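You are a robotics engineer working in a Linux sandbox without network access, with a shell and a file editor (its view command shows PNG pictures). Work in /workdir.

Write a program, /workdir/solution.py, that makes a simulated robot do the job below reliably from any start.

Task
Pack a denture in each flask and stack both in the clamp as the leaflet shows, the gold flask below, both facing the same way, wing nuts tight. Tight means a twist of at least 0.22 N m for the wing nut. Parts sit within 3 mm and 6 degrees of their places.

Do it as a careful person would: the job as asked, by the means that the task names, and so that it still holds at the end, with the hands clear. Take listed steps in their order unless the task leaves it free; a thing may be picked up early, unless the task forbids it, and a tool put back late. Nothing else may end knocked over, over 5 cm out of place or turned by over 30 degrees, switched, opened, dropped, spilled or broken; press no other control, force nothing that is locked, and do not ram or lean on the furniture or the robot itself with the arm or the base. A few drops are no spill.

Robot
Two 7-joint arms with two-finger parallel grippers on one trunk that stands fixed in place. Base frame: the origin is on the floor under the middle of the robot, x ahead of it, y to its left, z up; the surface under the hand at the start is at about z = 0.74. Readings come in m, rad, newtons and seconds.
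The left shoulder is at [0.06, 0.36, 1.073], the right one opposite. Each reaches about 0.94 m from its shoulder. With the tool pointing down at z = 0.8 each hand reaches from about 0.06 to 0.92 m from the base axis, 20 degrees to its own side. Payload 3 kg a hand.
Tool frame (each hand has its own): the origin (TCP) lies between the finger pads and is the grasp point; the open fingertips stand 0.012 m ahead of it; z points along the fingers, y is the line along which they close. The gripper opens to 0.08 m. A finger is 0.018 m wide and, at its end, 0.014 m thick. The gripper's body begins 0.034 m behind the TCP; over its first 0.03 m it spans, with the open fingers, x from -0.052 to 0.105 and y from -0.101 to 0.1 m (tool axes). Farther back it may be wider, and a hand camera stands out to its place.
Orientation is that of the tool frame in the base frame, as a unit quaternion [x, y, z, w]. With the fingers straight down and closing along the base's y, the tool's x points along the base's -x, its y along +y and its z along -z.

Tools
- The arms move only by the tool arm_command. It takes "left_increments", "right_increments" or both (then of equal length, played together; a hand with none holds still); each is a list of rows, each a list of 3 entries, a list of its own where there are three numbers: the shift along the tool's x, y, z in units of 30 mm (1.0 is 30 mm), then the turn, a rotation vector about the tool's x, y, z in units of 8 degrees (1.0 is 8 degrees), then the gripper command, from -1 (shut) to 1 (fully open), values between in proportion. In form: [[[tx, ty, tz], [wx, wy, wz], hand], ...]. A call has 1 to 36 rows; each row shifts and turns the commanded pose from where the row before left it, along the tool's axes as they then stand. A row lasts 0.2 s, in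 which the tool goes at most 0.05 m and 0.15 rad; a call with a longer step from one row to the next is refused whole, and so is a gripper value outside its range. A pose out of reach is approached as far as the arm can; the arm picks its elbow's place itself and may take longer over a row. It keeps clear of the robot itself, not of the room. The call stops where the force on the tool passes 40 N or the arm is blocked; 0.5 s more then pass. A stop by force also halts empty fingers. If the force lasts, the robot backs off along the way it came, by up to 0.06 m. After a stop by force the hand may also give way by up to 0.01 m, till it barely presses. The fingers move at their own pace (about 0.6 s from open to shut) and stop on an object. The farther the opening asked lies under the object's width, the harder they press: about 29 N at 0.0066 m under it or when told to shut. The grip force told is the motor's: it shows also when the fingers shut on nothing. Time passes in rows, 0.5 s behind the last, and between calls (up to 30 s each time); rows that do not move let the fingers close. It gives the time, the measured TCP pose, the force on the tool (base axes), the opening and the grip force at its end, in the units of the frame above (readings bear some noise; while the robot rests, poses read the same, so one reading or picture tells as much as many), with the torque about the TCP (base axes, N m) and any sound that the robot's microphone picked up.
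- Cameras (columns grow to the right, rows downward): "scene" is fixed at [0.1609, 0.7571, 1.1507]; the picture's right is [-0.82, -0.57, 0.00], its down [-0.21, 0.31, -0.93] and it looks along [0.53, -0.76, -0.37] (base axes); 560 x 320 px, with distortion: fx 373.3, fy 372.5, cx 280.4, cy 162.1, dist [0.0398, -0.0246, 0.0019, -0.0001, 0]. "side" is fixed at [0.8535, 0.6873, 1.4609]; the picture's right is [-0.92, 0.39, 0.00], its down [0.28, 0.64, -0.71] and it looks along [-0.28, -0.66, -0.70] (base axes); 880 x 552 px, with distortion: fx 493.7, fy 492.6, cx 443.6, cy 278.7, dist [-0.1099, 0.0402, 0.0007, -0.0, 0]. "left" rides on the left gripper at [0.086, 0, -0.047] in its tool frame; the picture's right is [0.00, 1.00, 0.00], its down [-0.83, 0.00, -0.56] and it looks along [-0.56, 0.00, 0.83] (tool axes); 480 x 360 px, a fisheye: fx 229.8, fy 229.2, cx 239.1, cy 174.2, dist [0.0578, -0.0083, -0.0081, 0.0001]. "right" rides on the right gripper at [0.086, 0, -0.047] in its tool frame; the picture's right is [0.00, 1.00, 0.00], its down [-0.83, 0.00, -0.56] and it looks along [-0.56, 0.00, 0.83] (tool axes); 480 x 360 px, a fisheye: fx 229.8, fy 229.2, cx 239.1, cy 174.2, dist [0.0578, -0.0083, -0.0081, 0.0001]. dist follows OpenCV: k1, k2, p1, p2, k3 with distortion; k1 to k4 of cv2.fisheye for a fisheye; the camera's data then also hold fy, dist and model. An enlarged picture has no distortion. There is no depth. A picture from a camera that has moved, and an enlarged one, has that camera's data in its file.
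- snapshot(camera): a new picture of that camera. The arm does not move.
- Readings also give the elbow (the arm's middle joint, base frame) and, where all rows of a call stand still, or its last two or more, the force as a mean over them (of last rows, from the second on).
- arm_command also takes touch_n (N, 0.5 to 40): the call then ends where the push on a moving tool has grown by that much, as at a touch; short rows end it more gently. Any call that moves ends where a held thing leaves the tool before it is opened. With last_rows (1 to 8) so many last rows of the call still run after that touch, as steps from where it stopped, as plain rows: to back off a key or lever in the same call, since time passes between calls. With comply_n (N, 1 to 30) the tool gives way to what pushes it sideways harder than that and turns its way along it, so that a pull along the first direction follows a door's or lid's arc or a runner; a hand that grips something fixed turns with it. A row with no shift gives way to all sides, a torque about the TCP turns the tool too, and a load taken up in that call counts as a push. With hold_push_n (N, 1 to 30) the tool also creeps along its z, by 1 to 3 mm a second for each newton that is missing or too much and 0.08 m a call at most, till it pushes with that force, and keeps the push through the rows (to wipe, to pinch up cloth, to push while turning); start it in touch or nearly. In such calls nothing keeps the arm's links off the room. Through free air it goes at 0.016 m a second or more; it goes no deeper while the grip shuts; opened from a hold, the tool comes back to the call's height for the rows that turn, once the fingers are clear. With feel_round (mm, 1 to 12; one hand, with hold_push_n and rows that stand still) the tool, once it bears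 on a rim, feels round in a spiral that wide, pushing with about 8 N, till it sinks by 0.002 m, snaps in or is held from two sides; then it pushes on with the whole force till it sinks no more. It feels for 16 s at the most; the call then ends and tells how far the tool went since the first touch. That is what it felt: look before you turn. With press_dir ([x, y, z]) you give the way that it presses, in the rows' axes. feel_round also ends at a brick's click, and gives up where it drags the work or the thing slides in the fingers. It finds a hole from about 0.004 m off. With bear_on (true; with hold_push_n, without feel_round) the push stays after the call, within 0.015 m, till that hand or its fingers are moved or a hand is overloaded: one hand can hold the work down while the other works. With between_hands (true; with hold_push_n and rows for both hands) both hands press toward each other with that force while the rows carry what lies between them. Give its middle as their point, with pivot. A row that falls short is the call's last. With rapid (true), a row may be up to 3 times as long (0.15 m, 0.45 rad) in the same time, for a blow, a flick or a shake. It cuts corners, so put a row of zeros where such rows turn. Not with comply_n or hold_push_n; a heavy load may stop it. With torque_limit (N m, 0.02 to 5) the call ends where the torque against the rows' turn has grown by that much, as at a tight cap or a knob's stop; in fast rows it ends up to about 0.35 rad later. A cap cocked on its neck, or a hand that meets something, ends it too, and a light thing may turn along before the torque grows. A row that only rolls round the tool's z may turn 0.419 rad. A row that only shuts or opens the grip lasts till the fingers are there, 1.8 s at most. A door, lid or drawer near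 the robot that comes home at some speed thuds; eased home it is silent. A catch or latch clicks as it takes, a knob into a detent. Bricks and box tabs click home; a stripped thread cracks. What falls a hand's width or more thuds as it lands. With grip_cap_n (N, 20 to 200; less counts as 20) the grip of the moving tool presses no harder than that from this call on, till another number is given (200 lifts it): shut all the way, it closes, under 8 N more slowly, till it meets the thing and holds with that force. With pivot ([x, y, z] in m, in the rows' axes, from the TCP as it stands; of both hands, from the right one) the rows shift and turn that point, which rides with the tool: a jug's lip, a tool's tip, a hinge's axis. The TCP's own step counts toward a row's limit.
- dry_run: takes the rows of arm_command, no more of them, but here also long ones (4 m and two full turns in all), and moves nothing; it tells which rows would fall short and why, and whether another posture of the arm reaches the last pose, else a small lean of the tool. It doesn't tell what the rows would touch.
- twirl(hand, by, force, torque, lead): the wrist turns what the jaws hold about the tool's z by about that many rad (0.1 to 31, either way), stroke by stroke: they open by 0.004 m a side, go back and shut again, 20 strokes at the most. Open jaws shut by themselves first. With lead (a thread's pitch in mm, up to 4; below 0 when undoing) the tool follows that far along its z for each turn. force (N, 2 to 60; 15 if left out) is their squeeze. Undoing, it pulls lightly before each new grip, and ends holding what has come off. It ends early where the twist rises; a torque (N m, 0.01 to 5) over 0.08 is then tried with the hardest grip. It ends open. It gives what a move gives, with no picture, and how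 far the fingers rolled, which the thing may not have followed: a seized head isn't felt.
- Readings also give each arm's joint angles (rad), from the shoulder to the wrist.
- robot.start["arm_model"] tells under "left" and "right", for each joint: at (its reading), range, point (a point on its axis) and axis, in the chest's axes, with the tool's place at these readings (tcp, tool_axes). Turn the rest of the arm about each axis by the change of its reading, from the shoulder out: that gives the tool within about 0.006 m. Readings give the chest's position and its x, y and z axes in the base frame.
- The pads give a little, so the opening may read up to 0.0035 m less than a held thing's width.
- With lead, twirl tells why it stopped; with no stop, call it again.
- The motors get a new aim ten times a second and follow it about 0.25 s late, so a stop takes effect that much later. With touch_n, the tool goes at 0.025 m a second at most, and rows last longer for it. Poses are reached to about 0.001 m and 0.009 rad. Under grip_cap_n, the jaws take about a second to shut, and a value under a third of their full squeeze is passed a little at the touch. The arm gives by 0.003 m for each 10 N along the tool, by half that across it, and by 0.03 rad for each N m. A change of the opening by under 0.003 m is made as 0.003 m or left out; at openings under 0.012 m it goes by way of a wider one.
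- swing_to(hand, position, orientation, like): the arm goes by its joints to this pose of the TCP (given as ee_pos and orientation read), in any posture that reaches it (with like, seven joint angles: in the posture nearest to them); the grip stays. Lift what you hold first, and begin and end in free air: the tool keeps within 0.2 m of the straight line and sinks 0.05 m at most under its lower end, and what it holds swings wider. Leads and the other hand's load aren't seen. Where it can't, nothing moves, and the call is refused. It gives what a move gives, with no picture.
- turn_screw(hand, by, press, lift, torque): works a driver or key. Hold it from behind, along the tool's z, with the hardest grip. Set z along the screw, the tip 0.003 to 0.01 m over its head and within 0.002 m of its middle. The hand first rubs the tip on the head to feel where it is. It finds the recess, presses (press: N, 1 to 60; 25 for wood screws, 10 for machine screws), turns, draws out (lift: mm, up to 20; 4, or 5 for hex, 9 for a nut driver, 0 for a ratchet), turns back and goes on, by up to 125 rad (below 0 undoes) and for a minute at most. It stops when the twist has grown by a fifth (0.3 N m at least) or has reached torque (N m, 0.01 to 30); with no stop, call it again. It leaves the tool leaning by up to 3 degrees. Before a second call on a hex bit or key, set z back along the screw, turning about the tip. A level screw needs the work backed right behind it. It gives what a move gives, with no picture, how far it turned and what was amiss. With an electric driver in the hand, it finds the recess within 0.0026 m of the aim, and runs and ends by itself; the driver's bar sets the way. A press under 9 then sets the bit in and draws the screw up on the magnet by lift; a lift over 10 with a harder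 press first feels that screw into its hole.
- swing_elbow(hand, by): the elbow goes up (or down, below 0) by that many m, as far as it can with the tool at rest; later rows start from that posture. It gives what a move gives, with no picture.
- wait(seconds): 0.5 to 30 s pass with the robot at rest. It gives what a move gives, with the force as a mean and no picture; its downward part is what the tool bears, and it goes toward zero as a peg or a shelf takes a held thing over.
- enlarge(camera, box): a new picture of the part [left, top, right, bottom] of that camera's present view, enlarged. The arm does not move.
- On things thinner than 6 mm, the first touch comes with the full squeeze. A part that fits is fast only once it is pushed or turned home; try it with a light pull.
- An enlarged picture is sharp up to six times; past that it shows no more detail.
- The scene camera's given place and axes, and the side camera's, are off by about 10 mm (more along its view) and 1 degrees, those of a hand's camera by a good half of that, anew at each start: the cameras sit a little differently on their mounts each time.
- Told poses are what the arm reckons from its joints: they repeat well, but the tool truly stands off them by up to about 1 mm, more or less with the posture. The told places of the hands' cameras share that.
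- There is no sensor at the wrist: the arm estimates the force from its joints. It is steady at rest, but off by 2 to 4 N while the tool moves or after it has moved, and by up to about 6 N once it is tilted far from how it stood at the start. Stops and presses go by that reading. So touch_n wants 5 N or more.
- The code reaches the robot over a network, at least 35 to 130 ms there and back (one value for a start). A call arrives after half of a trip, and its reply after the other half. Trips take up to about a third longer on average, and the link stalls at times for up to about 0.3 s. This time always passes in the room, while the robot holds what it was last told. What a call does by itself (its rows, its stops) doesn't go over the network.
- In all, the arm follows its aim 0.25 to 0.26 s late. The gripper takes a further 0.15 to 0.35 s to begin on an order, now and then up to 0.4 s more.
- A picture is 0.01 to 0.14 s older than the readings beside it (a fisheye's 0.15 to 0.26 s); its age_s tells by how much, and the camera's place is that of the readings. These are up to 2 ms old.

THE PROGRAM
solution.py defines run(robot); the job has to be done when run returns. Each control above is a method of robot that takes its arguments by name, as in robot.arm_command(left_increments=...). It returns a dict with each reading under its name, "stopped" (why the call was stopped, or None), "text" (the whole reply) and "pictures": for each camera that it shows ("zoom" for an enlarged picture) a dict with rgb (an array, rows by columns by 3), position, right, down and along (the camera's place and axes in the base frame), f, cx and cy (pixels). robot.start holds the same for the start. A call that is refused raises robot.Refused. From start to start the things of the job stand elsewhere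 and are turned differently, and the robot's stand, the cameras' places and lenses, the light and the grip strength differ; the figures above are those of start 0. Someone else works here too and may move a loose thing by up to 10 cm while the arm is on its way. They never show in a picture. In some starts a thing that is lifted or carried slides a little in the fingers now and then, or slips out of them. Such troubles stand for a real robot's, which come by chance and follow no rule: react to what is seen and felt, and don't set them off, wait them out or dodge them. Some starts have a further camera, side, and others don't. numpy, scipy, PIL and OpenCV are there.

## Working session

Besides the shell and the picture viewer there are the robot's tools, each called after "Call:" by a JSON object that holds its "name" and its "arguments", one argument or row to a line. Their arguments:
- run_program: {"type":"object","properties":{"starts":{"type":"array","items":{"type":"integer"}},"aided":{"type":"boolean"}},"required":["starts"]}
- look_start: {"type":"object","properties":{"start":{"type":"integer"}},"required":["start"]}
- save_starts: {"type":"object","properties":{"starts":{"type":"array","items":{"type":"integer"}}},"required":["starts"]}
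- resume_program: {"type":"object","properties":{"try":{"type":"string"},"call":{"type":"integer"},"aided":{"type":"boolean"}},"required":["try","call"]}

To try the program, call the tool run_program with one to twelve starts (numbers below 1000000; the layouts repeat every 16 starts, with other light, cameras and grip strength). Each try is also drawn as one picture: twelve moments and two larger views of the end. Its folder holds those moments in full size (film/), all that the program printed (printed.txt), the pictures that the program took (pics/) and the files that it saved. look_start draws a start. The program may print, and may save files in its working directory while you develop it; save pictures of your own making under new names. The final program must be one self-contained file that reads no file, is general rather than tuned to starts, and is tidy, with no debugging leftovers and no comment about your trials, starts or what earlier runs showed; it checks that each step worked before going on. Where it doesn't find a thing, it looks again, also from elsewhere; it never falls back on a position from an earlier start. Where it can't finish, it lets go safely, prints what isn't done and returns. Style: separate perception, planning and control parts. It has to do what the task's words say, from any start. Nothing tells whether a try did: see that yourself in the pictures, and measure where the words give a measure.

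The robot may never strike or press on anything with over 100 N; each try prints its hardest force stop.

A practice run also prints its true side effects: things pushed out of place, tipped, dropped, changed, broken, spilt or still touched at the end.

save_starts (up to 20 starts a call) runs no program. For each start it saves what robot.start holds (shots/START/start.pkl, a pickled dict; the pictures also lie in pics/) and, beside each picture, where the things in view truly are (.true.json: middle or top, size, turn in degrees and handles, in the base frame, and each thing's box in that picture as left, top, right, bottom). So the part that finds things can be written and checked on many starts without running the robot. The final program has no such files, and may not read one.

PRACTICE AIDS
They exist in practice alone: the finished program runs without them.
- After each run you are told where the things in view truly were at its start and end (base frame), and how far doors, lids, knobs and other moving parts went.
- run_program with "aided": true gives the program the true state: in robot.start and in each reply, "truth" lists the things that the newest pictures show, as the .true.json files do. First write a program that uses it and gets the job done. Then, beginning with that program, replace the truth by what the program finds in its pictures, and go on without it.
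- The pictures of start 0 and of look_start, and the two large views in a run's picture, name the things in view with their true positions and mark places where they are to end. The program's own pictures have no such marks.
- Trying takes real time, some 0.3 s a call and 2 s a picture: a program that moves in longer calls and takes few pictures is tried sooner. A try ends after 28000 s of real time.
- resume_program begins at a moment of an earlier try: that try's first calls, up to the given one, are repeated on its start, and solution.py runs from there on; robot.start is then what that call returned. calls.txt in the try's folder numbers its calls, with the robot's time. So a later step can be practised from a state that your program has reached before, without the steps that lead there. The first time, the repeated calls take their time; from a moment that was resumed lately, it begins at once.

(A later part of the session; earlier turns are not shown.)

```bash
cd /workdir; cat src/30_plan.py
```

```text
# =============================================================================
# Planning
# =============================================================================

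DOWN = turn(y=np.pi)                    # the tool pointing down, its camera toward the robot
OUTWARD = {"left": 1, "right": -1}
PARKED = np.array([0.38, 0.38, 1.06])   # where the left hand waits, the right one opposite
MEETING = shift(0.5, 0, 1.12)           # where a part passes from hand to hand
UPPER_ARM, UPPER_CRANK = 0.3266, 14.63 * DEG
FOREARM, FOREARM_CRANK = 0.3928, 12.13 * DEG
WRIST_RISE, WRIST_OFFSET = 0.207, 0.088
ROLL_MIDDLE, ROLL_SPAN = -0.785, 2.7    # of the last joint, a margin left
PAD_TIP, PAD_HALF_WIDTH = 12 * MM, 9 * MM
THREAD_LEAD = 1.25 * MM / (2 * np.pi)
POST_TOP = TABLE_Z + POST_HEIGHT * MM
WALL_Y = -0.545                         # a wall may stand as near as this at the bench's right end
HAND_BOXES = MM * np.array([
    [(-23, -101, -100), (23, 101, -34)],    # palm
    [(-32, -40, -104), (32, 40, -64)],      # flange
    [(-53, -16, -88), (0, 16, -46)],        # block opposite the camera
    [(20, -5, -105), (90, 5, -55)],         # camera stalk
    [(73, -12, -76), (106, 12, -34)],       # camera
    [(-26, -88, -140), (26, 88, -100)]])    # guiding grip


def finger_boxes(gap):
    one = MM * np.array([[(-9, 0, -6.5), (9, 14.5, 11)], [(-10, 8, -15), (10, 21, -6.5)],
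                         [(-10.5, 11, -36), (10.5, 25.5, -15)]]) + (0, gap / 2, 0)
    return np.concatenate([one, np.sort(one * (1, -1, 1), axis=1)])


def box_corners(boxes):
    return np.array([corner for box in boxes for corner in itertools.product(*box.T)])


def box_clearance(boxes, points):
    """The least distance of points (one in each column) from any of the boxes."""
    return (abs(points - boxes.mean(1)[..., None]) - np.ptp(boxes, axis=1)[..., None] / 2).max(1).min(initial=1.0)


def cylinder_clearance(middle, axis, radius, half_length, points):
    points = points - middle[:, None]
    along = axis @ points
    return np.maximum(np.sqrt(abs((points ** 2).sum(0) - along ** 2)) - radius, abs(along) - half_length).min(initial=1.0)


HAND_CORNERS = box_corners(HAND_BOXES)


def shoulder_of(side):
    return np.array([0.06, 0.36 * OUTWARD[side], 1.073])


class Posture:
    """How an arm, elbow upright, stands for a pose of its tool."""

    def __init__(self, side, tool):
        mirror, axis = OUTWARD[side], tool[:3, 2]
        flange = tool[:3, 3] - WRIST_RISE * axis - shoulder_of(side)

        def solve(roll):
            """For angles of the last joint: how far the wrist's hinge is off square to the forearm, and the rest."""
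            link = -np.outer(np.cos(roll), tool[:3, 0]) - np.outer(mirror * np.sin(roll), tool[:3, 1])
            hinge = np.outer(np.cos(roll), tool[:3, 1]) - np.outer(mirror * np.sin(roll), tool[:3, 0])
            x, y, z = (flange - WRIST_OFFSET * link).T
            bearing, rise, stretch = np.arctan2(y, x), np.arctan2(z, np.hypot(x, y)), np.sqrt(x * x + y * y + z * z)
            upper, lower = (np.arccos(np.clip((near ** 2 + stretch ** 2 - far ** 2) / (2 * near * stretch), -1, 1))
                            for near, far in ((UPPER_ARM, FOREARM), (FOREARM, UPPER_ARM)))
            lift, pitch = np.pi / 2 - rise - upper - UPPER_CRANK, rise - lower - FOREARM_CRANK
            forearm = np.stack([np.cos(bearing) * np.cos(pitch), np.sin(bearing) * np.cos(pitch), np.sin(pitch)], 1)
            twist = np.arctan2(hinge[:, 2] / np.cos(pitch), hinge[:, 1] * np.cos(bearing) - hinge[:, 0] * np.sin(bearing))
            joints = np.stack([-mirror * bearing, lift, 0 * roll, np.pi / 2 - lift - pitch, -mirror * twist,
                               np.arctan2((forearm * link).sum(1), forearm @ axis), roll], 1)
            return (forearm * hinge).sum(1), joints, stretch, link, hinge, forearm

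        rolls, step = np.linspace(ROLL_MIDDLE - np.pi, ROLL_MIDDLE + np.pi, 49, retstep=True)
        miss = solve(rolls)[0]
        roots = np.flatnonzero(miss[:-1] * miss[1:] <= 0)
        _, joints, stretch, *axes = solve(rolls[roots] - step * miss[roots] / np.diff(miss)[roots])
        roll = abs(joints[:, 6] - ROLL_MIDDLE)
        across = max(-mirror * tool[1, 3], 0)
        apart = np.linalg.norm((flange + shoulder_of(side) - PARKED * (1, -mirror, 1))[:2])
        elbow_y = shoulder_of(side)[1] - mirror * UPPER_ARM * np.sin(joints[:, 1] + UPPER_CRANK) * np.sin(joints[:, 0])
        allowed = ((stretch > 0.22) & (stretch < 0.708) & (roll < ROLL_SPAN) & (joints[:, 5] > -0.4)
                   & (abs(joints[:, 4]) < 2.0) & (across < 0.14) & (apart > 0.235) & (elbow_y > WALL_Y + 0.135))
        strain = ((np.maximum(stretch - 0.66, 0) / 0.04) ** 2 + (np.maximum(roll - 2.0, 0) / 0.45) ** 2
                  + (np.maximum(abs(joints[:, 4]) - 0.8, 0) / 0.6) ** 2 + 3 * across)
        best = np.argmin(strain - 1000 * allowed)
        self.reachable, self.stretch, self.strain, self.joints = allowed[best], stretch[best], strain[best], joints[best]
        self.link, hinge, self.forearm = (vectors[best] @ tool[:3, :3] for vectors in axes)
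        self.hinge = -mirror * hinge        # toward the side on which the forearm bulges

    @property
    def solids(self):
        """Cylinders round the wrist and the forearm, in the tool frame: middle, axis, radius and half length."""
        axis = np.array([0, 0, 1.0])
        flange = -WRIST_RISE * axis
        wrist = flange - WRIST_OFFSET * self.link
        return [(flange, axis, 0.045, 0.11), ((flange + wrist) / 2, axis, 0.048, 0.05),
                (wrist + 0.035 * self.hinge, self.hinge, 0.049, 0.092),
                (wrist - 0.1 * self.forearm + 0.085 * self.hinge, self.forearm, 0.046, 0.1),
                (wrist - 0.2 * self.forearm, self.forearm, 0.06, 0.1)]

    def clearance(self, points):
        """The least distance of points, given in the tool frame, from the wrist and the forearm."""
        return min(cylinder_clearance(*solid, points) for solid in self.solids) if points.size else 1.0

    def wall_room(self, tool, points=HAND_CORNERS):
        """How far from the wall the wrist, the forearm and the points of the tool frame stay."""
        away = tool[1, :3]
        ends = [middle @ away - half * abs(axis @ away) - radius * np.linalg.norm(np.cross(axis, away))
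                for middle, axis, radius, half in self.solids]
        return tool[1, 3] + min(*ends, (points @ away).min()) - WALL_Y


class Surroundings:
    """The obstacles that matter to a hand at work near a point."""

    def __init__(self, obstacles, point, margin=2.5 * MM):
        apart, height = np.linalg.norm(obstacles[:, :2] - point[:2], axis=1), obstacles[:, 2] - TABLE_Z
        self.close = obstacles[apart < 0.11]
        self.near = obstacles[(apart < 0.2) & (height > 0.008)]
        self.tall = obstacles[(apart < 0.5) & (height > 0.07)]
        self.margin, self.costs = margin, {}

    def cost(self, side, tool, gap):
        """How awkward a pose of the tool is; infinite if it is out of reach or the arm would touch something."""
        key = side, gap, *np.round(tool.ravel(), 4)
        if key not in self.costs:
            self.costs[key] = self.assess(side, tool, finger_boxes(gap))
        return self.costs[key]

    def assess(self, side, tool, fingers):
        def local(points, above=0.0):
            return np.ascontiguousarray(apply(inverse(tool), points[points[:, 2] > above]).T)

        hand_z = apply(tool, HAND_CORNERS)[:, 2].min()
        finger_z = tool[2, 3] + (fingers * tool[2, :3]).min(1).sum(1).min()
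        if min(finger_z + 2.5 * MM, hand_z) < TABLE_Z + self.margin:
            return np.inf
        finger_room = box_clearance(fingers, local(self.close, finger_z - 0.5 * MM))
        posture = finger_room > self.margin - 2.2 * MM and Posture(side, tool)
        if not (posture and posture.reachable):
            return np.inf
        room = min(hand_z - TABLE_Z + 3 * MM, box_clearance(HAND_BOXES, local(self.near, hand_z - 0.014)),
                   posture.clearance(local(self.tall)), posture.wall_room(tool) - 8 * MM)
        above = room > self.margin and Posture(side, at_least(tool, POST_TOP + 0.08))
        if not above or above.stretch > 0.712:
            return np.inf
        return (posture.strain + min(6 * (above.joints[6] - posture.joints[6]) ** 2, 6) + 4 * max(-tool[2, 0], 0)
                + 4 * max(1 - finger_room / 0.005, 0) ** 2 + 6 * max(1 - room / 0.014, 0) ** 2 + 12 * max(1 - room / 0.006, 0))


@dataclass(frozen=True)
class Grip:
    """A way to pinch a part, in its frame, in millimetres and degrees."""
    at: tuple               # the middle between the two contacts
    direction: float        # along which the fingers close
    width: float
    height: float           # how far the pinched faces reach above the contacts
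    depth: float            # how far the fingertips may reach below them
    cost: float = 0.0
    under: bool = False     # whether the hand comes from the part's underside
    lying: bool = False     # whether the part's x axis, rather than its z axis, counts as up

    def frames(self):
        """The two poses, half a turn apart, of a tool that stands square on the contacts."""
        middle = shift(*np.array(self.at) * MM) @ turn(y=self.lying * np.pi / 2)
        return [middle @ turn(z=(self.direction + flip) * DEG) @ (np.eye(4) if self.under else DOWN) for flip in (-90, 90)]


def wall_grips(z, height, depth, narrow):
    """Pinches of a flask's wall; its narrow facets cost extra."""
    facets = [(0, 38.6, 90, 0), (0, -38.6, 90, narrow)]
    for side in (-1, 1):
        facets += [(side * 18.8, -35.3, side * -68.7, 2 * narrow), (side * 32.4, -25.8, side * -40.6, 2 * narrow),
                   (side * 42.6, 10, 0, narrow)]
    return [Grip((x, y, z), direction, 7, height, depth, cost) for x, y, direction, cost in facets]


def ridge_grips(z, depth, extra):
    return [Grip((0, 1, z), 90, 45.5 + extra, 2.5, depth), Grip((0, 8, z), 0, 51 + extra, 2.5, depth, 0.3)] + [
        Grip((side * -3.9, 3.2, z), side * -50.7, 53.5 + extra, 2.5, depth, 0.2) for side in (-1, 1)]


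def round_grips(z, width, height, depth, cost=0.0):
    return [Grip((0, 0, z), direction, width, height, depth, cost) for direction in range(0, 180, 15)]


GRIPS = {
    BOTTOM: wall_grips(23, 3, 8.5, 0.5),
    TOP: wall_grips(32.5, 1, 3.7, 2.5),
    LID: [Grip((0, 0, 15.5), 90, 14.8, 1.5, 3), Grip((0, 0, 15.5), 0, 32.8, 1.5, 3, 0.5)],
    MOULD: ridge_grips(23.5, 3.4, 0),
    DENTURE: ridge_grips(5.5, 3.8, 5.4),
    DISC: round_grips(9, 12, 2, 4.2),
    BAR: [Grip((x, 0, 6), 90, 40, 2, 4.5, abs(x) / 7) for x in range(-60, 61, 15)],
    SPRING: round_grips(15, 18, 4, 12) + [Grip((0, 0, 11), 0, 22, 6, 6, lying=True)],
    WASHER: round_grips(3.5, 24, 3, 2.8),
    BOARD: [replace(grip, at=(x, y, 14)) for grip in round_grips(14, 6.2, 2, 3.4) for x, y in PEGS[:4]],
    NUT: [Grip((0, 0, 5), 90, 17, 4, 4.2), Grip((0, 0, 16.5), 0, 36.2, 2, 12, 1.0)],
}
UNDER_GRIPS = {kind: [replace(grip, under=True) for grip in grips] for kind, grips in {
    BOTTOM: [Grip((0, 26.7, 4), 90, 34, 4, 4)],
    TOP: [Grip((x, y, 12), direction, 15, 5, 4)
          for x, y, direction in ((0, 35.5, 90), (0, -34.5, 90), (-38.3, 10, 0), (38.3, 10, 0))],
    LID: [Grip((0, 0, 3.5), 90, 70, 2.5, 2.4)],
    MOULD: [Grip((0, 0, 7), 90, 68, 6, 6)],
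    DENTURE: ridge_grips(4, 4, 5.4),
    DISC: round_grips(2, 40, 2, 3),
    BAR: GRIPS[BAR],
}.items()}


@dataclass
class Pinch:
    """How a part is taken: where the tool stands, and how the part then sits in the tool frame."""
    side: str
    grip: Grip
    tool: np.ndarray
    held: np.ndarray
    opening: float
    cost: float

    @property
    def way_up(self):
        """The steepest way in which the pads slide off the part."""
        return unit((0, 0, 1) - self.tool[2, 1] * self.tool[:3, 1])

    def following(self, planned, pose):
        """The same pinch of a part found a little off its planned pose. The tool keeps its lean, and so its room."""
        at = np.array(self.grip.at) * MM
        tool = shift(*apply(pose, at)) @ turn(z=turn_between(planned, pose)[2]) @ shift(*-apply(planned, at)) @ self.tool
        return replace(self, tool=tool, held=inverse(tool) @ pose @ inverse(planned) @ self.tool @ self.held)


def release_opening(grip):
    return max(grip.width + 6, 14) * MM


def distrust(thing, tool):
    """What it costs to reach for a thing much as in a try that failed."""
    return sum(15 * max(1 - np.linalg.norm(turn_between(tool, failed)) / (30 * DEG), 0)
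               for failed in thing.failures if distance(tool, failed) < 0.025)


def pinches(thing, grip, attitudes, offsets):
    """Ways to realise a grip. An attitude is a lean about the pads' axis and two skews of that axis, in degrees."""
    at = np.array(grip.at) * MM
    slacks = [(5, 2.5)] + [(10, 0.0)] * (grip not in UNDER_GRIPS[BOTTOM])       # a finger barely fits in the slot
    ground = thing.pose if thing.kind.small else shift(z=TABLE_Z)               # a large part has floors of its own
    depths = (1, 4, 9) if tilt_of(ground) > 8 * DEG else (grip.depth, 0.6 * grip.depth)
    if grip.under:
        ground = raised(ground, thing.kind.height) @ DOWN
    depths = {min(depth * MM, apply(ground, at)[2] - TABLE_Z - 0.6 * MM) for depth in depths}
    for square, (lean, spin, skew) in itertools.product(grip.frames(), attitudes):
        on_thing = square @ turn(skew * DEG, 0, spin * DEG) @ turn(y=lean * DEG)
        tool = thing.pose @ on_thing
        rise_x, rise_y, rise_z = (ground @ on_thing)[2, :3]
        if max(rise_z, tool[2, 2]) > -np.cos(61 * DEG) or abs(rise_y) > 0.6:
            continue
        sides = [side for side in SIDES if Posture(side, tool @ shift(z=-PAD_TIP)).reachable]
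        awkward = (grip.cost + min((lean / 25) ** 2, 5) + (abs(spin) + abs(skew)) / 4 + 3 * (1 + rise_z) + 8 * abs(rise_y)
                   + distrust(thing, tool))
        for depth, aside in itertools.product(depths, np.array(offsets) * MM):
            room = depth - (PAD_HALF_WIDTH - aside) * abs(rise_x) - (grip.width / 2 + 17) * MM * abs(rise_y)
            cover = min(room / -rise_z + 1.5 * MM * abs(rise_x), 12 * MM)
            hold = cover + (grip.height - grip.width / 2 * np.sin(abs(skew) * DEG)) * MM
            if hold > 1.5 * MM:
                reach = shift(aside * np.copysign(1, rise_x), 0, cover - PAD_TIP)
                for side, (slack, extra) in itertools.product(sides, slacks):
                    yield Pinch(side, grip, tool @ reach, inverse(square @ turn(y=lean * DEG) @ reach),
                                max(grip.width + slack, 14) * MM, awkward + abs(aside) * 100 + 12 * MM / hold + extra)


def plan_pinch(thing, obstacles, onward, square=False):
    """The easiest way to take a thing, counting what onward(pinch, limit) asks for letting it go."""
    if not thing.kind.period and tilt_of(thing.pose) > 4 * DEG:
        thing.pose = thing.pose @ turn(z=np.arctan2(thing.pose[2, 1], thing.pose[2, 0]))
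< truncated lines 280-286 >
...e (plain, fine):
        choices = [pinch for grip in grips for pinch in pinches(thing, grip, *search)]
        for pinch in sorted(choices, key=lambda pinch: pinch.cost):
            if pinch.cost > best_cost - 0.3:
                break
            cost = pinch.cost + origin.cost(pinch.side, pinch.tool, pinch.opening)
            if cost < best_cost:
                cost += onward(pinch, best_cost - cost)
            if cost < best_cost:
                best, best_cost = replace(pinch, cost=cost), cost
        if best_cost < 10:
            break
    return best


class Places:
    """Poses in which a part may be let go, as (pose, cost) pairs."""

    def __init__(self, poses, obstacles, margin=2.5 * MM):
        self.poses = poses
        self.around = cache(lambda x, y: Surroundings(obstacles, (x, y), margin))

    def best(self, side, grip, held, limit=np.inf):
        """The cost and pose that suit a part held so; no pose if none costs less than the limit."""
        chosen = None
        for pose, cost in self.poses:
            if cost < limit:
                cost += self.around(*pose[:2, 3].round(2)).cost(side, pose @ inverse(held), release_opening(grip))
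            if cost < limit:
                limit, chosen = cost, pose
        return (np.inf if chosen is None else limit), chosen

    def cost(self, pinch, limit):
        return self.best(pinch.side, pinch.grip, pinch.held, limit)[0]


def twins(kind, pose):
    """The poses in which a part may be let go for a seat, with costs. Some fall shut from a slant, as on a hinge."""
    edge, height = {DISC: (20, 0), LID: (42, 6.8)}.get(kind, (0, 0))
    targets = []
    for slant in (0, -7, 7, -11, 11, -15, 15) if edge else (0,):
        hinge = shift(0, -np.sign(slant) * edge * MM, height * MM)
        targets += [(pose @ hinge @ turn(x=slant * DEG) @ inverse(hinge) @ turn(z=yaw), abs(slant) / 4 + slant / 30)
                    for yaw in np.arange(0, 2 * np.pi - 1e-6, kind.period or 15 * DEG)]
    return targets


def free_spots(side, obstacles, radius, count=5):
    """Bare places on the table that an arm reaches with ease, the best first."""
    spots = grid_moves((0.16, 0.2), 0.02, np.eye(3)[:2]) + (0.55, 0.14 * OUTWARD[side], TABLE_Z)
    room = cKDTree(obstacles[:, :2]).query(spots[:, :2])[0] - radius
    headroom = cKDTree(obstacles[obstacles[:, 2] > TABLE_Z + 0.05, :2]).query(spots[:, :2])[0]
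    merit = np.minimum(room, 0.04) + 0.5 * np.minimum(headroom, 0.14) - 0.15 * np.maximum(abs(spots[:, 1]), 0.08)
    usable = room > min(0.008, room.max() - MM)
    chosen = []
    for spot in spots[usable][np.argsort(-merit[usable])]:
        if len(chosen) < count and all(np.linalg.norm(spot - other) > 0.11 for other in chosen):
            chosen.append(spot)
    return chosen


def landings(kind, grip, held):
    """Poses over the origin in which a part held so can be let go on a table, with costs; the flattest first."""
    hand = np.vstack([HAND_CORNERS, box_corners(finger_boxes(release_opening(grip)))])
    options = []
    for lean in np.arange(-60, 61, 2.5):
        tool = DOWN @ turn(y=lean * DEG)
        pose = tool @ held
        foot, lowest = kind.foot(pose), apply(tool, hand)[:, 2].min() - 0.1 * MM
        options.append((shift(*-apply(pose, kind.mesh.middle)[:2], -min(foot, lowest)) @ pose,
                        abs(tilt_of(pose) / DEG - 180 * grip.under) / 3 + (lean / 40) ** 2 + 300 * max(foot - lowest, 0)))
    return sorted(options, key=lambda option: option[1])


def resting_places(side, thing, grip, held, obstacles):
    """Where a part held so can be stood on the table."""
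    spots = free_spots(side, obstacles, thing.kind.mesh.radius + 0.01)
    poses = [(shift(*spot) @ turn(z=yaw * DEG) @ pose, 3 * cost + 0.4 * rank)
             for pose, cost in landings(thing.kind, grip, held)[:20]
             for rank, spot in enumerate(spots) for yaw in range(0, 360, 30)]
    return Places([(pose, cost + distrust(thing, pose @ inverse(held))) for pose, cost in poses], obstacles, 0)


def plan_detour(thing, obstacles):
    """The easiest way to take a thing and stand it on the table. A spring on its side may be stood on either end."""
    def plan(pose):
        guise = replace(thing, pose=pose)
        pinch = plan_pinch(guise, obstacles, lambda pinch, _: landings(thing.kind, pinch.grip, pinch.held)[0][1])
        return pinch, guise.pose

    poses = [thing.pose]
    if thing.kind is SPRING and tilt_of(thing.pose) > 70 * DEG:
        poses.append(thing.pose @ shift(z=SPRING.height) @ DOWN)
    best, thing.pose = min(map(plan, poses), key=lambda option: option[0].cost if option[0] else np.inf)
    return best


def plan_handover(side, kind, grip, held):
    """How the other hand can take a part that is held by its underside: the pose of the giving tool, and the pinch."""
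    other = SIDES[side == SIDES[0]]
    giving = finger_boxes(release_opening(grip))
    takes = []
    for take in GRIPS[kind]:
        opening = (take.width + 14) * MM
        for frame in take.frames():
            frame = frame @ shift(z=take.depth * MM - PAD_TIP)
            room = min(box_clearance(giving, apply(held @ frame, box_corners(finger_boxes(gap))).T)
                       for gap in (take.width * MM, opening))
            if room > 3 * MM:
                takes.append(Pinch(other, take, frame, inverse(frame), opening, take.cost + 5 * max(1 - room / 0.03, 0)))
    best, best_cost = None, np.inf
    for roll in np.arange(0, 360, 20) * DEG:
        pose = MEETING @ turn(x=OUTWARD[side] * np.pi / 2) @ turn(z=roll) @ shift(*-kind.mesh.middle)
        offer = Posture(side, pose @ inverse(held))
        for take in takes if offer.reachable else ():
            posture = Posture(other, pose @ take.tool)
            cost = take.cost + sum(arm.strain + abs(arm.joints[6] - ROLL_MIDDLE) / 2 for arm in (offer, posture))
            if posture.reachable and cost < best_cost:
                best, best_cost = (pose @ inverse(held), replace(take, tool=pose @ take.tool, cost=cost)), cost
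    return best


def hemmed_in(thing, detour):
    """Whether its surroundings leave no way to take a thing, or for the bar or a small part only a risky one."""
    limit = 9 if thing.kind is BAR else 16 if thing.kind.small else np.inf
    return detour is None or detour.cost > limit and detour.cost > plan_detour(replace(thing), np.zeros((0, 3))).cost + 5


def plan_haul(thing, sledge, scene, moves, limit):
    """How to slide a flat part, the sledge, by one of the moves so that a thing then costs less than the limit to take.

    The thing is the sledge itself, or lies on or against it.
    """
    riders = [sledge] + scene.riders(sledge, 0.5)
    cargo = highest(np.vstack([part.surface[:0 if part is thing else None] for part in riders]), 3 * MM)
    staying = scene.obstacles(thing, *riders)
    heavy = cKDTree(scene.obstacles(sledge, *(part for part in scene.loose if part.kind.small))[:, :2])
    best, best_cost = None, np.inf
    for move in moves:
        moved = replace(sledge, pose=nudged(sledge.pose, move))
        pushed = [part for part in scene.loose if part.kind.small and part not in riders and part.overlap(moved) > 0]
        if thing in pushed or heavy.query(moved.surface[:, :2])[0].min() < 3 * MM:
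            continue
        pose = nudged(thing.pose, move * (thing in riders))
        if thing not in riders and tilt_of(pose) < 75 * DEG:
            pose = levelled(pose, TABLE_Z)
        after = plan_detour(replace(thing, pose=pose, failures=()), np.vstack([staying, cargo + move]))
        there = Surroundings(staying, moved.middle)
        pinch = after and after.cost < limit and plan_pinch(sledge, scene.obstacles(sledge), lambda pinch, _: np.mean(
            [there.cost(pinch.side, nudged(pinch.tool, share * move), pinch.opening) for share in (0.15, 0.33, 0.66, 1)]))
        if pinch and after.cost + pinch.cost + 4 * len(pushed) < best_cost:
            best, best_cost = (pinch, move), after.cost + pinch.cost + 4 * len(pushed)
    return best


def plan_sweep(thing, obstacles):
    """How shut fingers can push a thing toward the open: the side, and the tool's first and last pose."""
    body, radius = thing.surface, thing.kind.mesh.radius
    foot, top = body[:, 2].min(), body[:, 2].max()
    half = 0.06 * (thing.kind is BAR)       # seen from above, a thing is a line of twice this length with a rim round it
    spine = thing.middle + np.outer(np.linspace(-half, half, 15), thing.pose[:3, 0])
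    before, after = Surroundings(np.vstack([obstacles, body]), thing.middle), Surroundings(obstacles, thing.middle)
    trees = [cKDTree(obstacles[obstacles[:, 2] > z, :2]) for z in (foot + 4 * MM, TABLE_Z + 0.06)]
    tips = box_corners(finger_boxes(0)[::3])
    leans = [np.eye(4)] + [turn(*rim * lean * DEG) for lean in (12, 21, 32, 45) for rim in circle(1, count=8)]
    options = []
    for way, length in itertools.product(yaw_of(thing.pose) + np.arange(0, 360, 15 if half else 30) * DEG,
                                         (0.035,) if thing.kind.small else (0.035, 0.055)):
        ahead, aside = turn(z=way)[:3, :2].T
        track = (spine + np.outer((0, length / 2, length), ahead)[:, None])[..., :2]
        low, tall = (np.minimum(tree.query(track)[0], track[..., 1] - WALL_Y) for tree in trees)
        room, headroom = low.min(1) - (radius - half), tall.max(1)
        if room[1:].min() < min(room[0], 0) + MM or ahead[1] < -0.2 and spine[:, 1].min() < WALL_Y + 0.15:
            continue
        gain = 200 * min(room[2], 0.02) + 100 * (headroom[2] - headroom[0]) - 2 * ahead[0]
        lane = body[abs((body - thing.middle) @ aside) < 0.02] - thing.middle
        for z in np.linspace(foot + 3.5 * MM, top - 3 * MM, 3):
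            rear = (lane[lane[:, 2] + thing.middle[2] > z - 4 * MM] @ ahead).min(initial=0)
            for lean, quarter in itertools.product(leans, range(4)):
                tool = lean @ turn(z=way + quarter * np.pi / 2) @ DOWN
                corners = apply(tool, tips)
                place = thing.middle + (rear - (corners @ ahead).max() - 4 * MM) * ahead
                start = shift(*place[:2], z - corners[:, 2].min()) @ tool
                cost = 300 * (z - foot) + 10 * (1 - lean[2, 2]) + distrust(thing, start) - gain
                options.append((cost, start, (length + 4 * MM) * ahead))
    best, best_cost = None, np.inf
    for (cost, start, move), side in itertools.product(sorted(options, key=lambda option: option[0]), SIDES):
        for around, share in ((before, 0), (after, 1)):
            if cost < best_cost:
                cost += around.cost(side, raised(nudged(start, share * move), -3.4 * MM), 0)
        if cost < best_cost:
            best, best_cost = (side, start, nudged(start, move)), cost
    return best


def middle_spin(side, point):
    """The spin of a tool at this point that leaves the last joint in the middle of its range."""
    x, y, _ = point - shoulder_of(side)
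    return np.arctan2(y, x) + OUTWARD[side] * ROLL_MIDDLE


def lean_and_spin(side, tool):
    """A tool's attitude as a lean from the vertical and a spin that the last joint can follow."""
    axis = np.cross((0, 0, -1), tool[:3, 2])
    lean = unit(axis) * np.arccos(np.clip(-tool[2, 2], -1, 1))
    middle = middle_spin(side, tool[:3, 3])
    return np.r_[lean[:2], middle + wrap(yaw_of(turn(*-lean) @ tool @ DOWN) - middle)]


class Linkage:
    """An arm's joints, as the robot describes them."""

    def __init__(self, side, start):
        self.side, self.chest = side, shift(*start["chest position"])
        self.model = {name: np.array(values) for name, values in start["arm_model"][side].items()}

    def tool_at(self, joints):
        pose = self.chest
        for point, axis, angle in zip(self.model["point"], self.model["axis"], joints - self.model["at"]):
            pose = pose @ shift(*point) @ turn(*axis * angle) @ shift(*-point)
        return pose @ pose_of(self.model["tool_axes"].T, self.model["tcp"])

    def joints_near(self, tool, like, stiffness=0.3):
        """Joint angles, off their ends and like the given ones, that come nearest to a pose; stiffness weighs its attitude."""
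        def miss(joints):
            pose = self.tool_at(joints)
            return np.r_[(pose - tool)[:3, 3], stiffness * turn_between(tool, pose), 0.005 * (joints - wished)]

        low, high = self.model["range"].T
        wished = np.clip(like, low + 0.25, high - 0.25)
        return least_squares(miss, wished, bounds=(low + 0.2, high - 0.2)).x

    def joints_for(self, tool, bound_for):
        """Joint angles for a pose, such that the arm goes on from there to another with its elbow upright."""
        return self.joints_near(tool, Posture(self.side, bound_for).joints)

    def way(self, start, end):
        """The tool's poses while the joints go straight from one posture to another."""
        return [self.tool_at(joints) for joints in np.linspace(start, end, 14)[1:-1]]


def plan_stroke(side, nut):
    """Where the tool takes a nut on its post, and how far the wrist can then turn it."""
    last = middle_spin(side, nut[:3, 3]) - np.pi / 2
    angle = (yaw_of(nut) - last - 0.7) % np.pi + 0.7
    return shift(*nut[:3, 3]) @ shift(z=PAD_TIP + 2.5 * MM) @ turn(z=last + angle) @ DOWN, angle


def path_between(side, start, end, step, turn_step=0.13):
    """Poses along a straight line, the wrist turning the way that keeps it off its limit."""
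    first, last = (np.r_[pose[:3, 3], lean_and_spin(side, pose)] for pose in (start, end))
    if abs(wrap(last[5] - first[5])) < 1.0:
        last[5] = first[5] + wrap(last[5] - first[5])
    count = int(max(distance(start, end) / step, np.linalg.norm(last[3:] - first[3:]) * 1.05 / turn_step)) + 1
    return [shift(*state[:3]) @ turn(*state[3:5]) @ turn(z=state[5]) @ DOWN
            for state in np.linspace(first, last, count + 1)[1:]]


@dataclass
class Step:
    """One picture of the leaflet: a part, and how it sits on the part of an earlier step."""
    kind: Kind
    colour: str
    support: int            # how many steps back; 0 for the clamp
    rise: float             # above the support's foot, mm
    entry: float = 0.0      # how far above its seat the part first meets the stack, mm
    posts: tuple = ()       # the posts that it slides over


def leaflet_steps():
    steps = []
    for colour, support, rise in (("gold", 0, 14), ("silver", 1, 11.8)):
        steps += [Step(BOTTOM, colour, support, rise, 8), Step(DISC, "gold", 1, 8.8, 5), Step(MOULD, "gold", 2, 13, 20),
                  Step(DENTURE, "red", 1, 19.3, 8), Step(TOP, colour, 4, 27, 23), Step(LID, colour, 1, 29.2, 7)]
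    steps.append(Step(BAR, "any", 1, 11.8, posts=(0, 1)))
    steps += [Step(SPRING, "red", 1 + post, 11.8, posts=(post,)) for post in (0, 1)]
    steps += [Step(WASHER, "silver", 2, 22, posts=(post,)) for post in (0, 1)]
    return steps + [Step(NUT, "gold", 2, 14.4, posts=(post,)) for post in (0, 1)]
```

```bash
cd /workdir; cat src/28_scene.py; cat src/15_shapes.py; ls runs | tail -5; ls runs/047*; 
```

```text
def highest(points, cell):
    """The highest of the points in each square of a grid."""
    points = points[np.argsort(-points[:, 2], kind="stable")]
    return points[np.unique(np.round(points[:, :2] / cell) @ (1e4, 1), return_index=True)[1]]


class Scene:
    """What is known of the bench."""

    def __init__(self):
        self.clamp = None
        self.stack = []                     # parts fitted in the clamp
        self.loose = []                     # parts still to fit, and the peg board
        self.doubtful = []                  # further things that look like parts or were seen earlier, and mere guesses
        self.clutter = np.zeros((0, 3))     # points on everything else
        self.fixtures = None                # the clutter as first seen
        self.tall = deque(maxlen=2)         # its tall points in the latest surveys, since one survey may miss them

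    @property
    def things(self):
        return ([self.clamp] if self.clamp else []) + self.stack + self.loose

    def move_clamp(self, pose):
        if self.clamp is None:
            self.clamp = Thing(CLAMP, "any", pose)
        change = nearest_twin(CLAMP, pose, self.clamp.pose) @ inverse(self.clamp.pose)
        for thing in [self.clamp] + self.stack:
            thing.pose = change @ thing.pose

    def read_survey(self, triples):
        """Replace what is known of the clamp's place and the loose things by what the triples of pictures show."""
        pictures = [picture for triple in triples for picture in triple]
        earlier, self.loose, self.doubtful = self.loose, [], []
        self.read_clamp(pictures)
        due = []
        for kind in KINDS:
            wanted = Counter(kind.colours) - Counter(thing.colour for thing in self.stack if thing.kind is kind)
            due += [(kind, colour) for colour in wanted]
            found = list(candidates(kind, pictures, self.things)) if wanted else []
            former = {thing: [old for old in earlier if old.kind is kind and old.overlap(thing) > 0.3] for thing in found}
            for thing in sorted(found, key=lambda thing: 0.2 * self.floats(thing) - 0.15 * bool(former[thing]) - thing.score):
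                thing.failures = sum((old.failures for old in former[thing]), ())
                rivals = [other for other in self.things if other.kind.small == kind.small and thing.overlap(other) > 0.6]
                if wanted[thing.colour] and thing.score > (0.35 if kind.small else 0.6) and not rivals:
                    wanted[thing.colour] -= 1
                    self.loose.append(thing)
                elif thing.score > 0.35:
                    self.doubtful.append(thing)
        points = np.vstack([stereo_points(main, others, channel) for main, *others in triples for channel in CHANNELS])
        points = points[points[:, 2] > TABLE_Z + 6 * MM]
        self.read_clutter(points)
        self.doubtful = [thing for thing in earlier + self.doubtful if not self.accounts_for(thing)]
        self.doubtful += [Thing(kind, colour, shift(*spot - kind.mesh.middle))
                          for spot in self.stray_spots(points) + self.ledges() for kind, colour in due]

    def ledges(self):
        """Places on the fitted bar, and on the lid beside it, where a small part may have come to rest."""
        return [apply(part.pose, (x, y, BAR.height + 5 * MM)) for part in self.stack if part.kind is BAR
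                for x in (-0.022, 0.022) for y in (-0.015, 0.015)]

    def stray_spots(self, points):
        """Places where something lies that isn't known and wasn't there at first."""
        known = np.vstack([self.fixtures] + [thing.surface for thing in self.things])
        points = highest(points[cKDTree(known).query(points)[0] > 7 * MM], 3 * MM)
        points = points[cKDTree(self.fixtures[:, :2]).query(points[:, :2])[0] > 20 * MM]
        points = points[((points[:, :2] > BENCH[0]) & (points[:, :2] < BENCH[1])).all(1)]
        spots = []
        while len(points) and len(spots) < 3:
            group = points[max(cKDTree(points).query_ball_point(points, 55 * MM), key=len)]
            if len(group) < 10:
                break
            spots.append(np.quantile(group, (0.05, 0.95), axis=0).mean(0))
            points = points[np.linalg.norm(points - spots[-1], axis=1) > 65 * MM]
        return spots

    def buries(self, thing):
        """Whether a thing would reach into the clamp's base or into the core of the stack."""
        core = max(part.pose[2, 3] for part in [self.clamp] + self.stack if part.kind in (CLAMP, BOTTOM, TOP, LID)) - TABLE_Z
        points = abs(apply(inverse(self.clamp.pose), thing.surface))
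        return any((points < box).all(1).any() for box in ((0.07, 0.045, 0.008), (0.025, 0.025, core)))

    def accounts_for(self, thing):
        """Whether the clamp, the stack or another part of its kind is in a thing's place."""
        if self.clamp and self.buries(thing):
            return True
        return any(thing.overlap(other) > 0.6 and thing.middle[2] < other.middle[2] + 8 * MM
                   for other in self.things if other is not thing and other.kind is thing.kind)

    def on_clamp(self, thing):
        return thing.overlap(self.clamp) > 0.3

    def floats(self, thing):
        """Whether a thing would rest neither on the table nor on anything known."""
        return thing.surface[:, 2].min() > TABLE_Z + 6 * MM and not any(
            thing.overlap(other) > 0.02 for other in self.things if other.kind is not thing.kind)

    def read_clamp(self, pictures):
        loaded = replace(CLAMP, screens=[triangle for thing in self.stack for triangle in
                                         apply(inverse(self.clamp.pose) @ thing.pose, thing.kind.mesh.triangles)])
        fits = [fit for fit in flat_fits(loaded, pictures) if fit.score > 0.55]
        if fits:
            self.move_clamp(grounded(CLAMP, max(fits, key=lambda fit: fit.score).pose))

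    def read_clutter(self, points):
        """Keep the points that belong to no known thing, with a margin round the high ones."""
        if self.things:
            known = np.vstack([thing.surface for thing in self.things])
            points = points[cKDTree(known[:, :2]).query(points[:, :2])[0] > 14 * MM]
        points = highest(points, 5 * MM)
        reach = np.where(points[:, 2] > TABLE_Z + 25 * MM, 35 * MM, 12 * MM)
        points = points[cKDTree(points).query_ball_point(points, reach, return_length=True) > 3]
        margin = points[points[:, 2] > TABLE_Z + 40 * MM, None] + np.c_[circle(4 * MM, count=4), np.full(4, 8 * MM)]
        points = np.vstack([points, *margin])
        self.tall.append(points[points[:, 2] > TABLE_Z + 0.105])
        self.clutter = highest(np.vstack([points, *self.tall]), 3 * MM)
        if self.fixtures is None:
            self.fixtures = self.clutter

    def obstacles(self, *without):
        """Points on top of everything, and columns under the high ones."""
        tops = highest(np.vstack([self.clutter] + [thing.surface for thing in self.things if thing not in without]), 3 * MM)
        columns = (highest(tops, 6 * MM)[:, None] - np.outer(np.arange(1, 16), (0, 0, 0.014))).reshape(-1, 3)
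        return np.vstack([tops, columns[columns[:, 2] > TABLE_Z + 0.008]])

    def blockers(self, subject, absent=None):
        """The triangles of the things that may hide the subject."""
        return [apply(thing.pose, thing.kind.mesh.triangles) for thing in self.things
                if thing not in (subject, absent) and not (subject.kind is POST and thing.kind is CLAMP)
                and np.linalg.norm(thing.middle - subject.middle) < thing.kind.mesh.radius + 0.1]

    def riders(self, thing, share=0.02):
        """The small parts that lie over a large one by more than the share."""
        return [other for other in self.loose if other.kind.small and not thing.kind.small
                and other.pose[2, 3] > TABLE_Z + 0.1 * MM and other.overlap(thing) > share]


def nearest_twin(kind, pose, reference):
    """Of the poses in which a part looks the same, the one turned most like the reference."""
    angle = yaw_of(inverse(pose) @ reference)
    return pose @ turn(z=angle - wrap(angle, kind.period) if kind.period else angle)


def finger_faces(gap):
    """Both fingers in the tool frame."""
    def section(half_width, inner, outer, z):
        return np.array([(half_width, inner, z), (half_width, outer, z), (-half_width, outer, z),
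                         (-half_width, inner, z)]) + (0, gap / MM / 2, 0)
    pad = [section(8.94, 0.5, 9.42, -6.3), section(8.94, 0.5, 9.42, 9.3)]
    plate = [section(8.94, 9.44, 14.35, -6.3), section(8.94, 9.44, 14.25, 9.3)]
    shank = [section(10.3, 17.6, 25.35, -37), section(10.3, 17.6, 25.35, -23), section(8.94, 8.1, 15.6, -6.31)]
    root = [section(10.3, 11.6, 17.58, -37), section(10.3, 11.6, 17.58, -24.4), section(10.3, 13.1, 15.7, -23)]
    faces = skin(pad) + skin(plate) + skin(shank) + skin(root)
    return faces + [face * (-1, -1, 1) for face in faces]


FLASK_OUTLINE = mirrored([(11, -42), (29, -35), (41, -21), (46, -4), (46, 32), (36, 42)])
RIDGE_OUTLINE = mirrored([(8, -22), (19, -13), (25, 0), (26, 19), (21, 24)])
GUM_OUTLINE = inset(RIDGE_OUTLINE, -2.8)
SLOT_OUTLINE = mirrored([(7, -8), (13.7, -8), (17, -4.7), (17, 0), (17, 4.7), (13.7, 8)])
PEGS = [(side * x, y) for x, y in ((42, -20), (66, 20), (22, 20)) for side in (-1, 1)]
POST_X = 62.0
POST_HEIGHT = 205.5


def boss_faces(foot, top):
    return loft(clipped_box(32.8, 14.8, 3), [(0, foot), (0, top - 1.4), (1.4, top)], (False, True))


def ring_faces(profile):
    """A closed profile of (radius, height) pairs, turned about the z axis."""
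    return skin([np.c_[circle(radius), np.full(24, z)] for radius, z in profile + profile[:1]], (False, False))


def clamp_faces():
    faces = loft(clipped_box(164, 103.6, 14), [(0, 0), (0, 13), (1, 14)]) + boss_faces(14, 21.6)
    for x in (-POST_X, POST_X):
        profile = [(-4, 14), (-4, 18.4), (0, 18.4), (0, POST_HEIGHT - 1), (1, POST_HEIGHT)]
        faces += loft(circle(3.95, x, 0, 16), profile, (False, True))
    return faces


def board_faces():
    faces = loft(clipped_box(164, 76, 4), [(0, 0), (0, 9.8)])
    for x, y in PEGS:
        faces += loft(circle(3.1, x, y, 16), [(0, 9.8), (0, 17.3)], (False, True))
    return faces


def bottom_faces():
    wall = [(0, 0), (0, 26.4), (0.6, 27), (3, 27), (3, 32.2), (4, 33.2), (5.3, 33.2), (6.2, 32.3), (8.2, 13)]
    sole = skin([np.c_[outline, np.zeros(12)] for outline in (SLOT_OUTLINE, FLASK_OUTLINE)], (False, False))
    return (sole + loft(FLASK_OUTLINE, wall, (False, False))
            + loft(circle(20.4), [(-1, 13), (0, 12), (0, 8.7)], (False, False))
            + loft(SLOT_OUTLINE, [(0, 8.7), (0, 0)], (False, False)))


def top_faces():
    wall = [(6.6, 6.3), (2.2, 6.3), (2.2, 0), (0, 0), (0, 35.5), (0.5, 36), (5.6, 36), (6.6, 35), (6.6, 28)]
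    return loft(FLASK_OUTLINE, wall, (False, True)) + hollow_faces(inset(GUM_OUTLINE, -2.1), 6)


def hollow_faces(outline, z=-0.05):
    """The mouth of a hollow in an underside."""
    return [np.c_[outline, np.full(len(outline), z)][::-1]]


def bar_faces():
    faces = loft(clipped_box(159.7, 39.7, 9), [(0, 0), (0, 11.6)]) + hollow_faces(SLOT_OUTLINE)
    for x in (-POST_X, POST_X):
        faces += loft(circle(4.8, x), [(0, 11.61), (0, 0)], (False, False))
    return faces


def nut_faces():
    x, z = np.array([(8.3, 2.6), (14.9, 5.3), (18.1, 16.7), (16.8, 19), (11.4, 19.9), (7.1, 12)]).T
    wing = skin([np.c_[x, np.full(6, y), z] for y in (1.85, -1.85)])
    return ring_faces([(4.3, 0), (9, 0), (7.4, 12), (4.3, 12)]) + wing + [face * (-1, -1, 1) for face in wing]


@dataclass(eq=False)
class Kind:
    """A sort of part. Its frame stands on its foot, with y toward a flask's flat side."""
    name: str
    faces: list
    level: float            # height of the face that shows best from above, mm
    period: float           # turn after which it looks the same; 0 if round
    swatch: tuple           # radius and height at which its colour shows, mm
    colours: tuple          # one entry for each piece of this kind
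    screens: tuple = ()     # triangles round parts whose edges aren't drawn

    @cached_property
    def mesh(self):
        return Mesh(self.faces, self.screens)

    @property
    def height(self):
        return self.mesh.corners[:, 2].max()

    @property
    def small(self):
        return self in (SPRING, WASHER, NUT)

    @property
    def two_coloured(self):
        return len(set(self.colours)) > 1

    def foot(self, pose):
        """The height of a part's lowest point."""
        return apply(pose, self.mesh.corners)[:, 2].min()

    def yaws(self, step):
        return np.arange(0, self.period - 1e-6, step) if self.period else [0.0]


CLAMP = Kind("clamp", clamp_faces(), 13.5, np.pi, (35, 14), ("any",))
BOARD = Kind("peg board", board_faces(), 9.8, 2 * np.pi, (15, 10), ("any",))
BOTTOM = Kind("flask bottom", bottom_faces(), 33, 2 * np.pi, (27, 13), ("gold", "silver"))
TOP = Kind("flask top", top_faces(), 36, 2 * np.pi, (41, 36), ("gold", "silver"))
LID = Kind("flask lid", loft(FLASK_OUTLINE, [(8, 0), (7, 1), (7, 6.8), (0, 6.8), (0, 10.6), (1, 11.6)])
           + boss_faces(11.6, 19.3), 11, 2 * np.pi, (30, 11.6), ("gold", "silver"))
DISC = Kind("knock-out disc", loft(circle(20, count=32), [(0.45, 0.55), (0, 4)])
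            + loft(circle(6), [(0, 4), (0, 12.3), (1, 13.3)], (False, True)), 4, 0, (15, 4), ("gold", "gold"))
MOULD = Kind("plaster mould", loft(FLASK_OUTLINE, [(9.4, 0), (8.4, 1), (7, 19)]) + hollow_faces(circle(7))
             + loft(RIDGE_OUTLINE, [(0, 19), (0.7, 25.9), (1.1, 26.3)], (False, True)),
             19, 2 * np.pi, (12, 26), ("gold", "gold"))
DENTURE = Kind("denture", loft(GUM_OUTLINE, [(0, 0), (0.8, 9)]) + hollow_faces(inset(RIDGE_OUTLINE, -0.4)),
               9, 2 * np.pi, (8, 10), ("red", "red"), Mesh(loft(GUM_OUTLINE, [(4, 9.1), (6, 16)])).triangles)
BAR = Kind("pressure bar", bar_faces(), 11.6, np.pi, (12, 12), ("any",))
SPRING = Kind("spring", ring_faces([(5.2, 0), (8.95, 0), (8.95, 22), (5.2, 22)]), 22, 0, (7, 15), ("red", "red"))
WASHER = Kind("washer", ring_faces([(5.1, 0), (11.3, 0), (11.95, 0.65), (11.95, 6.35), (11.3, 7), (5.1, 7)]),
              7, 0, (8.5, 7), ("silver", "silver"))
NUT = Kind("wing nut", nut_faces(), 12, np.pi, (6, 9), ("gold", "gold"))
POST = Kind("post", loft(circle(3.95), [(0, -45), (0, -1), (1, 0)], (False, True)), 0, 0, (2, 0), ("silver", "silver"))
KINDS = (BOARD, BOTTOM, TOP, LID, MOULD, DENTURE, BAR, DISC, SPRING, NUT, WASHER)


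047_start149
047_start151
047_start153
047_start156
047_start159
runs/047_start130:
calls.txt
film
film.png
pics
printed.txt
solution.py

runs/047_start134:
calls.txt
film
film.png
pics
printed.txt
solution.py

runs/047_start136:
calls.txt
film
film.png
pics
printed.txt
solution.py

runs/047_start141:
calls.txt
film
film.png
pics
printed.txt
solution.py

runs/047_start145:
calls.txt
film
film.png
pics
printed.txt
solution.py

runs/047_start147:
calls.txt
film
film.png
pics
printed.txt
solution.py

runs/047_start148:
calls.txt
film
film.png
pics
printed.txt
solution.py

runs/047_start149:
calls.txt
film
film.png
pics
printed.txt
solution.py

runs/047_start151:
calls.txt
film
film.png
pics
printed.txt
solution.py

runs/047_start153:
calls.txt
film
film.png
pics
printed.txt
solution.py

runs/047_start156:
calls.txt
film
film.png
pics
printed.txt
solution.py

runs/047_start159:
calls.txt
film
film.png
pics
printed.txt
solution.py
```

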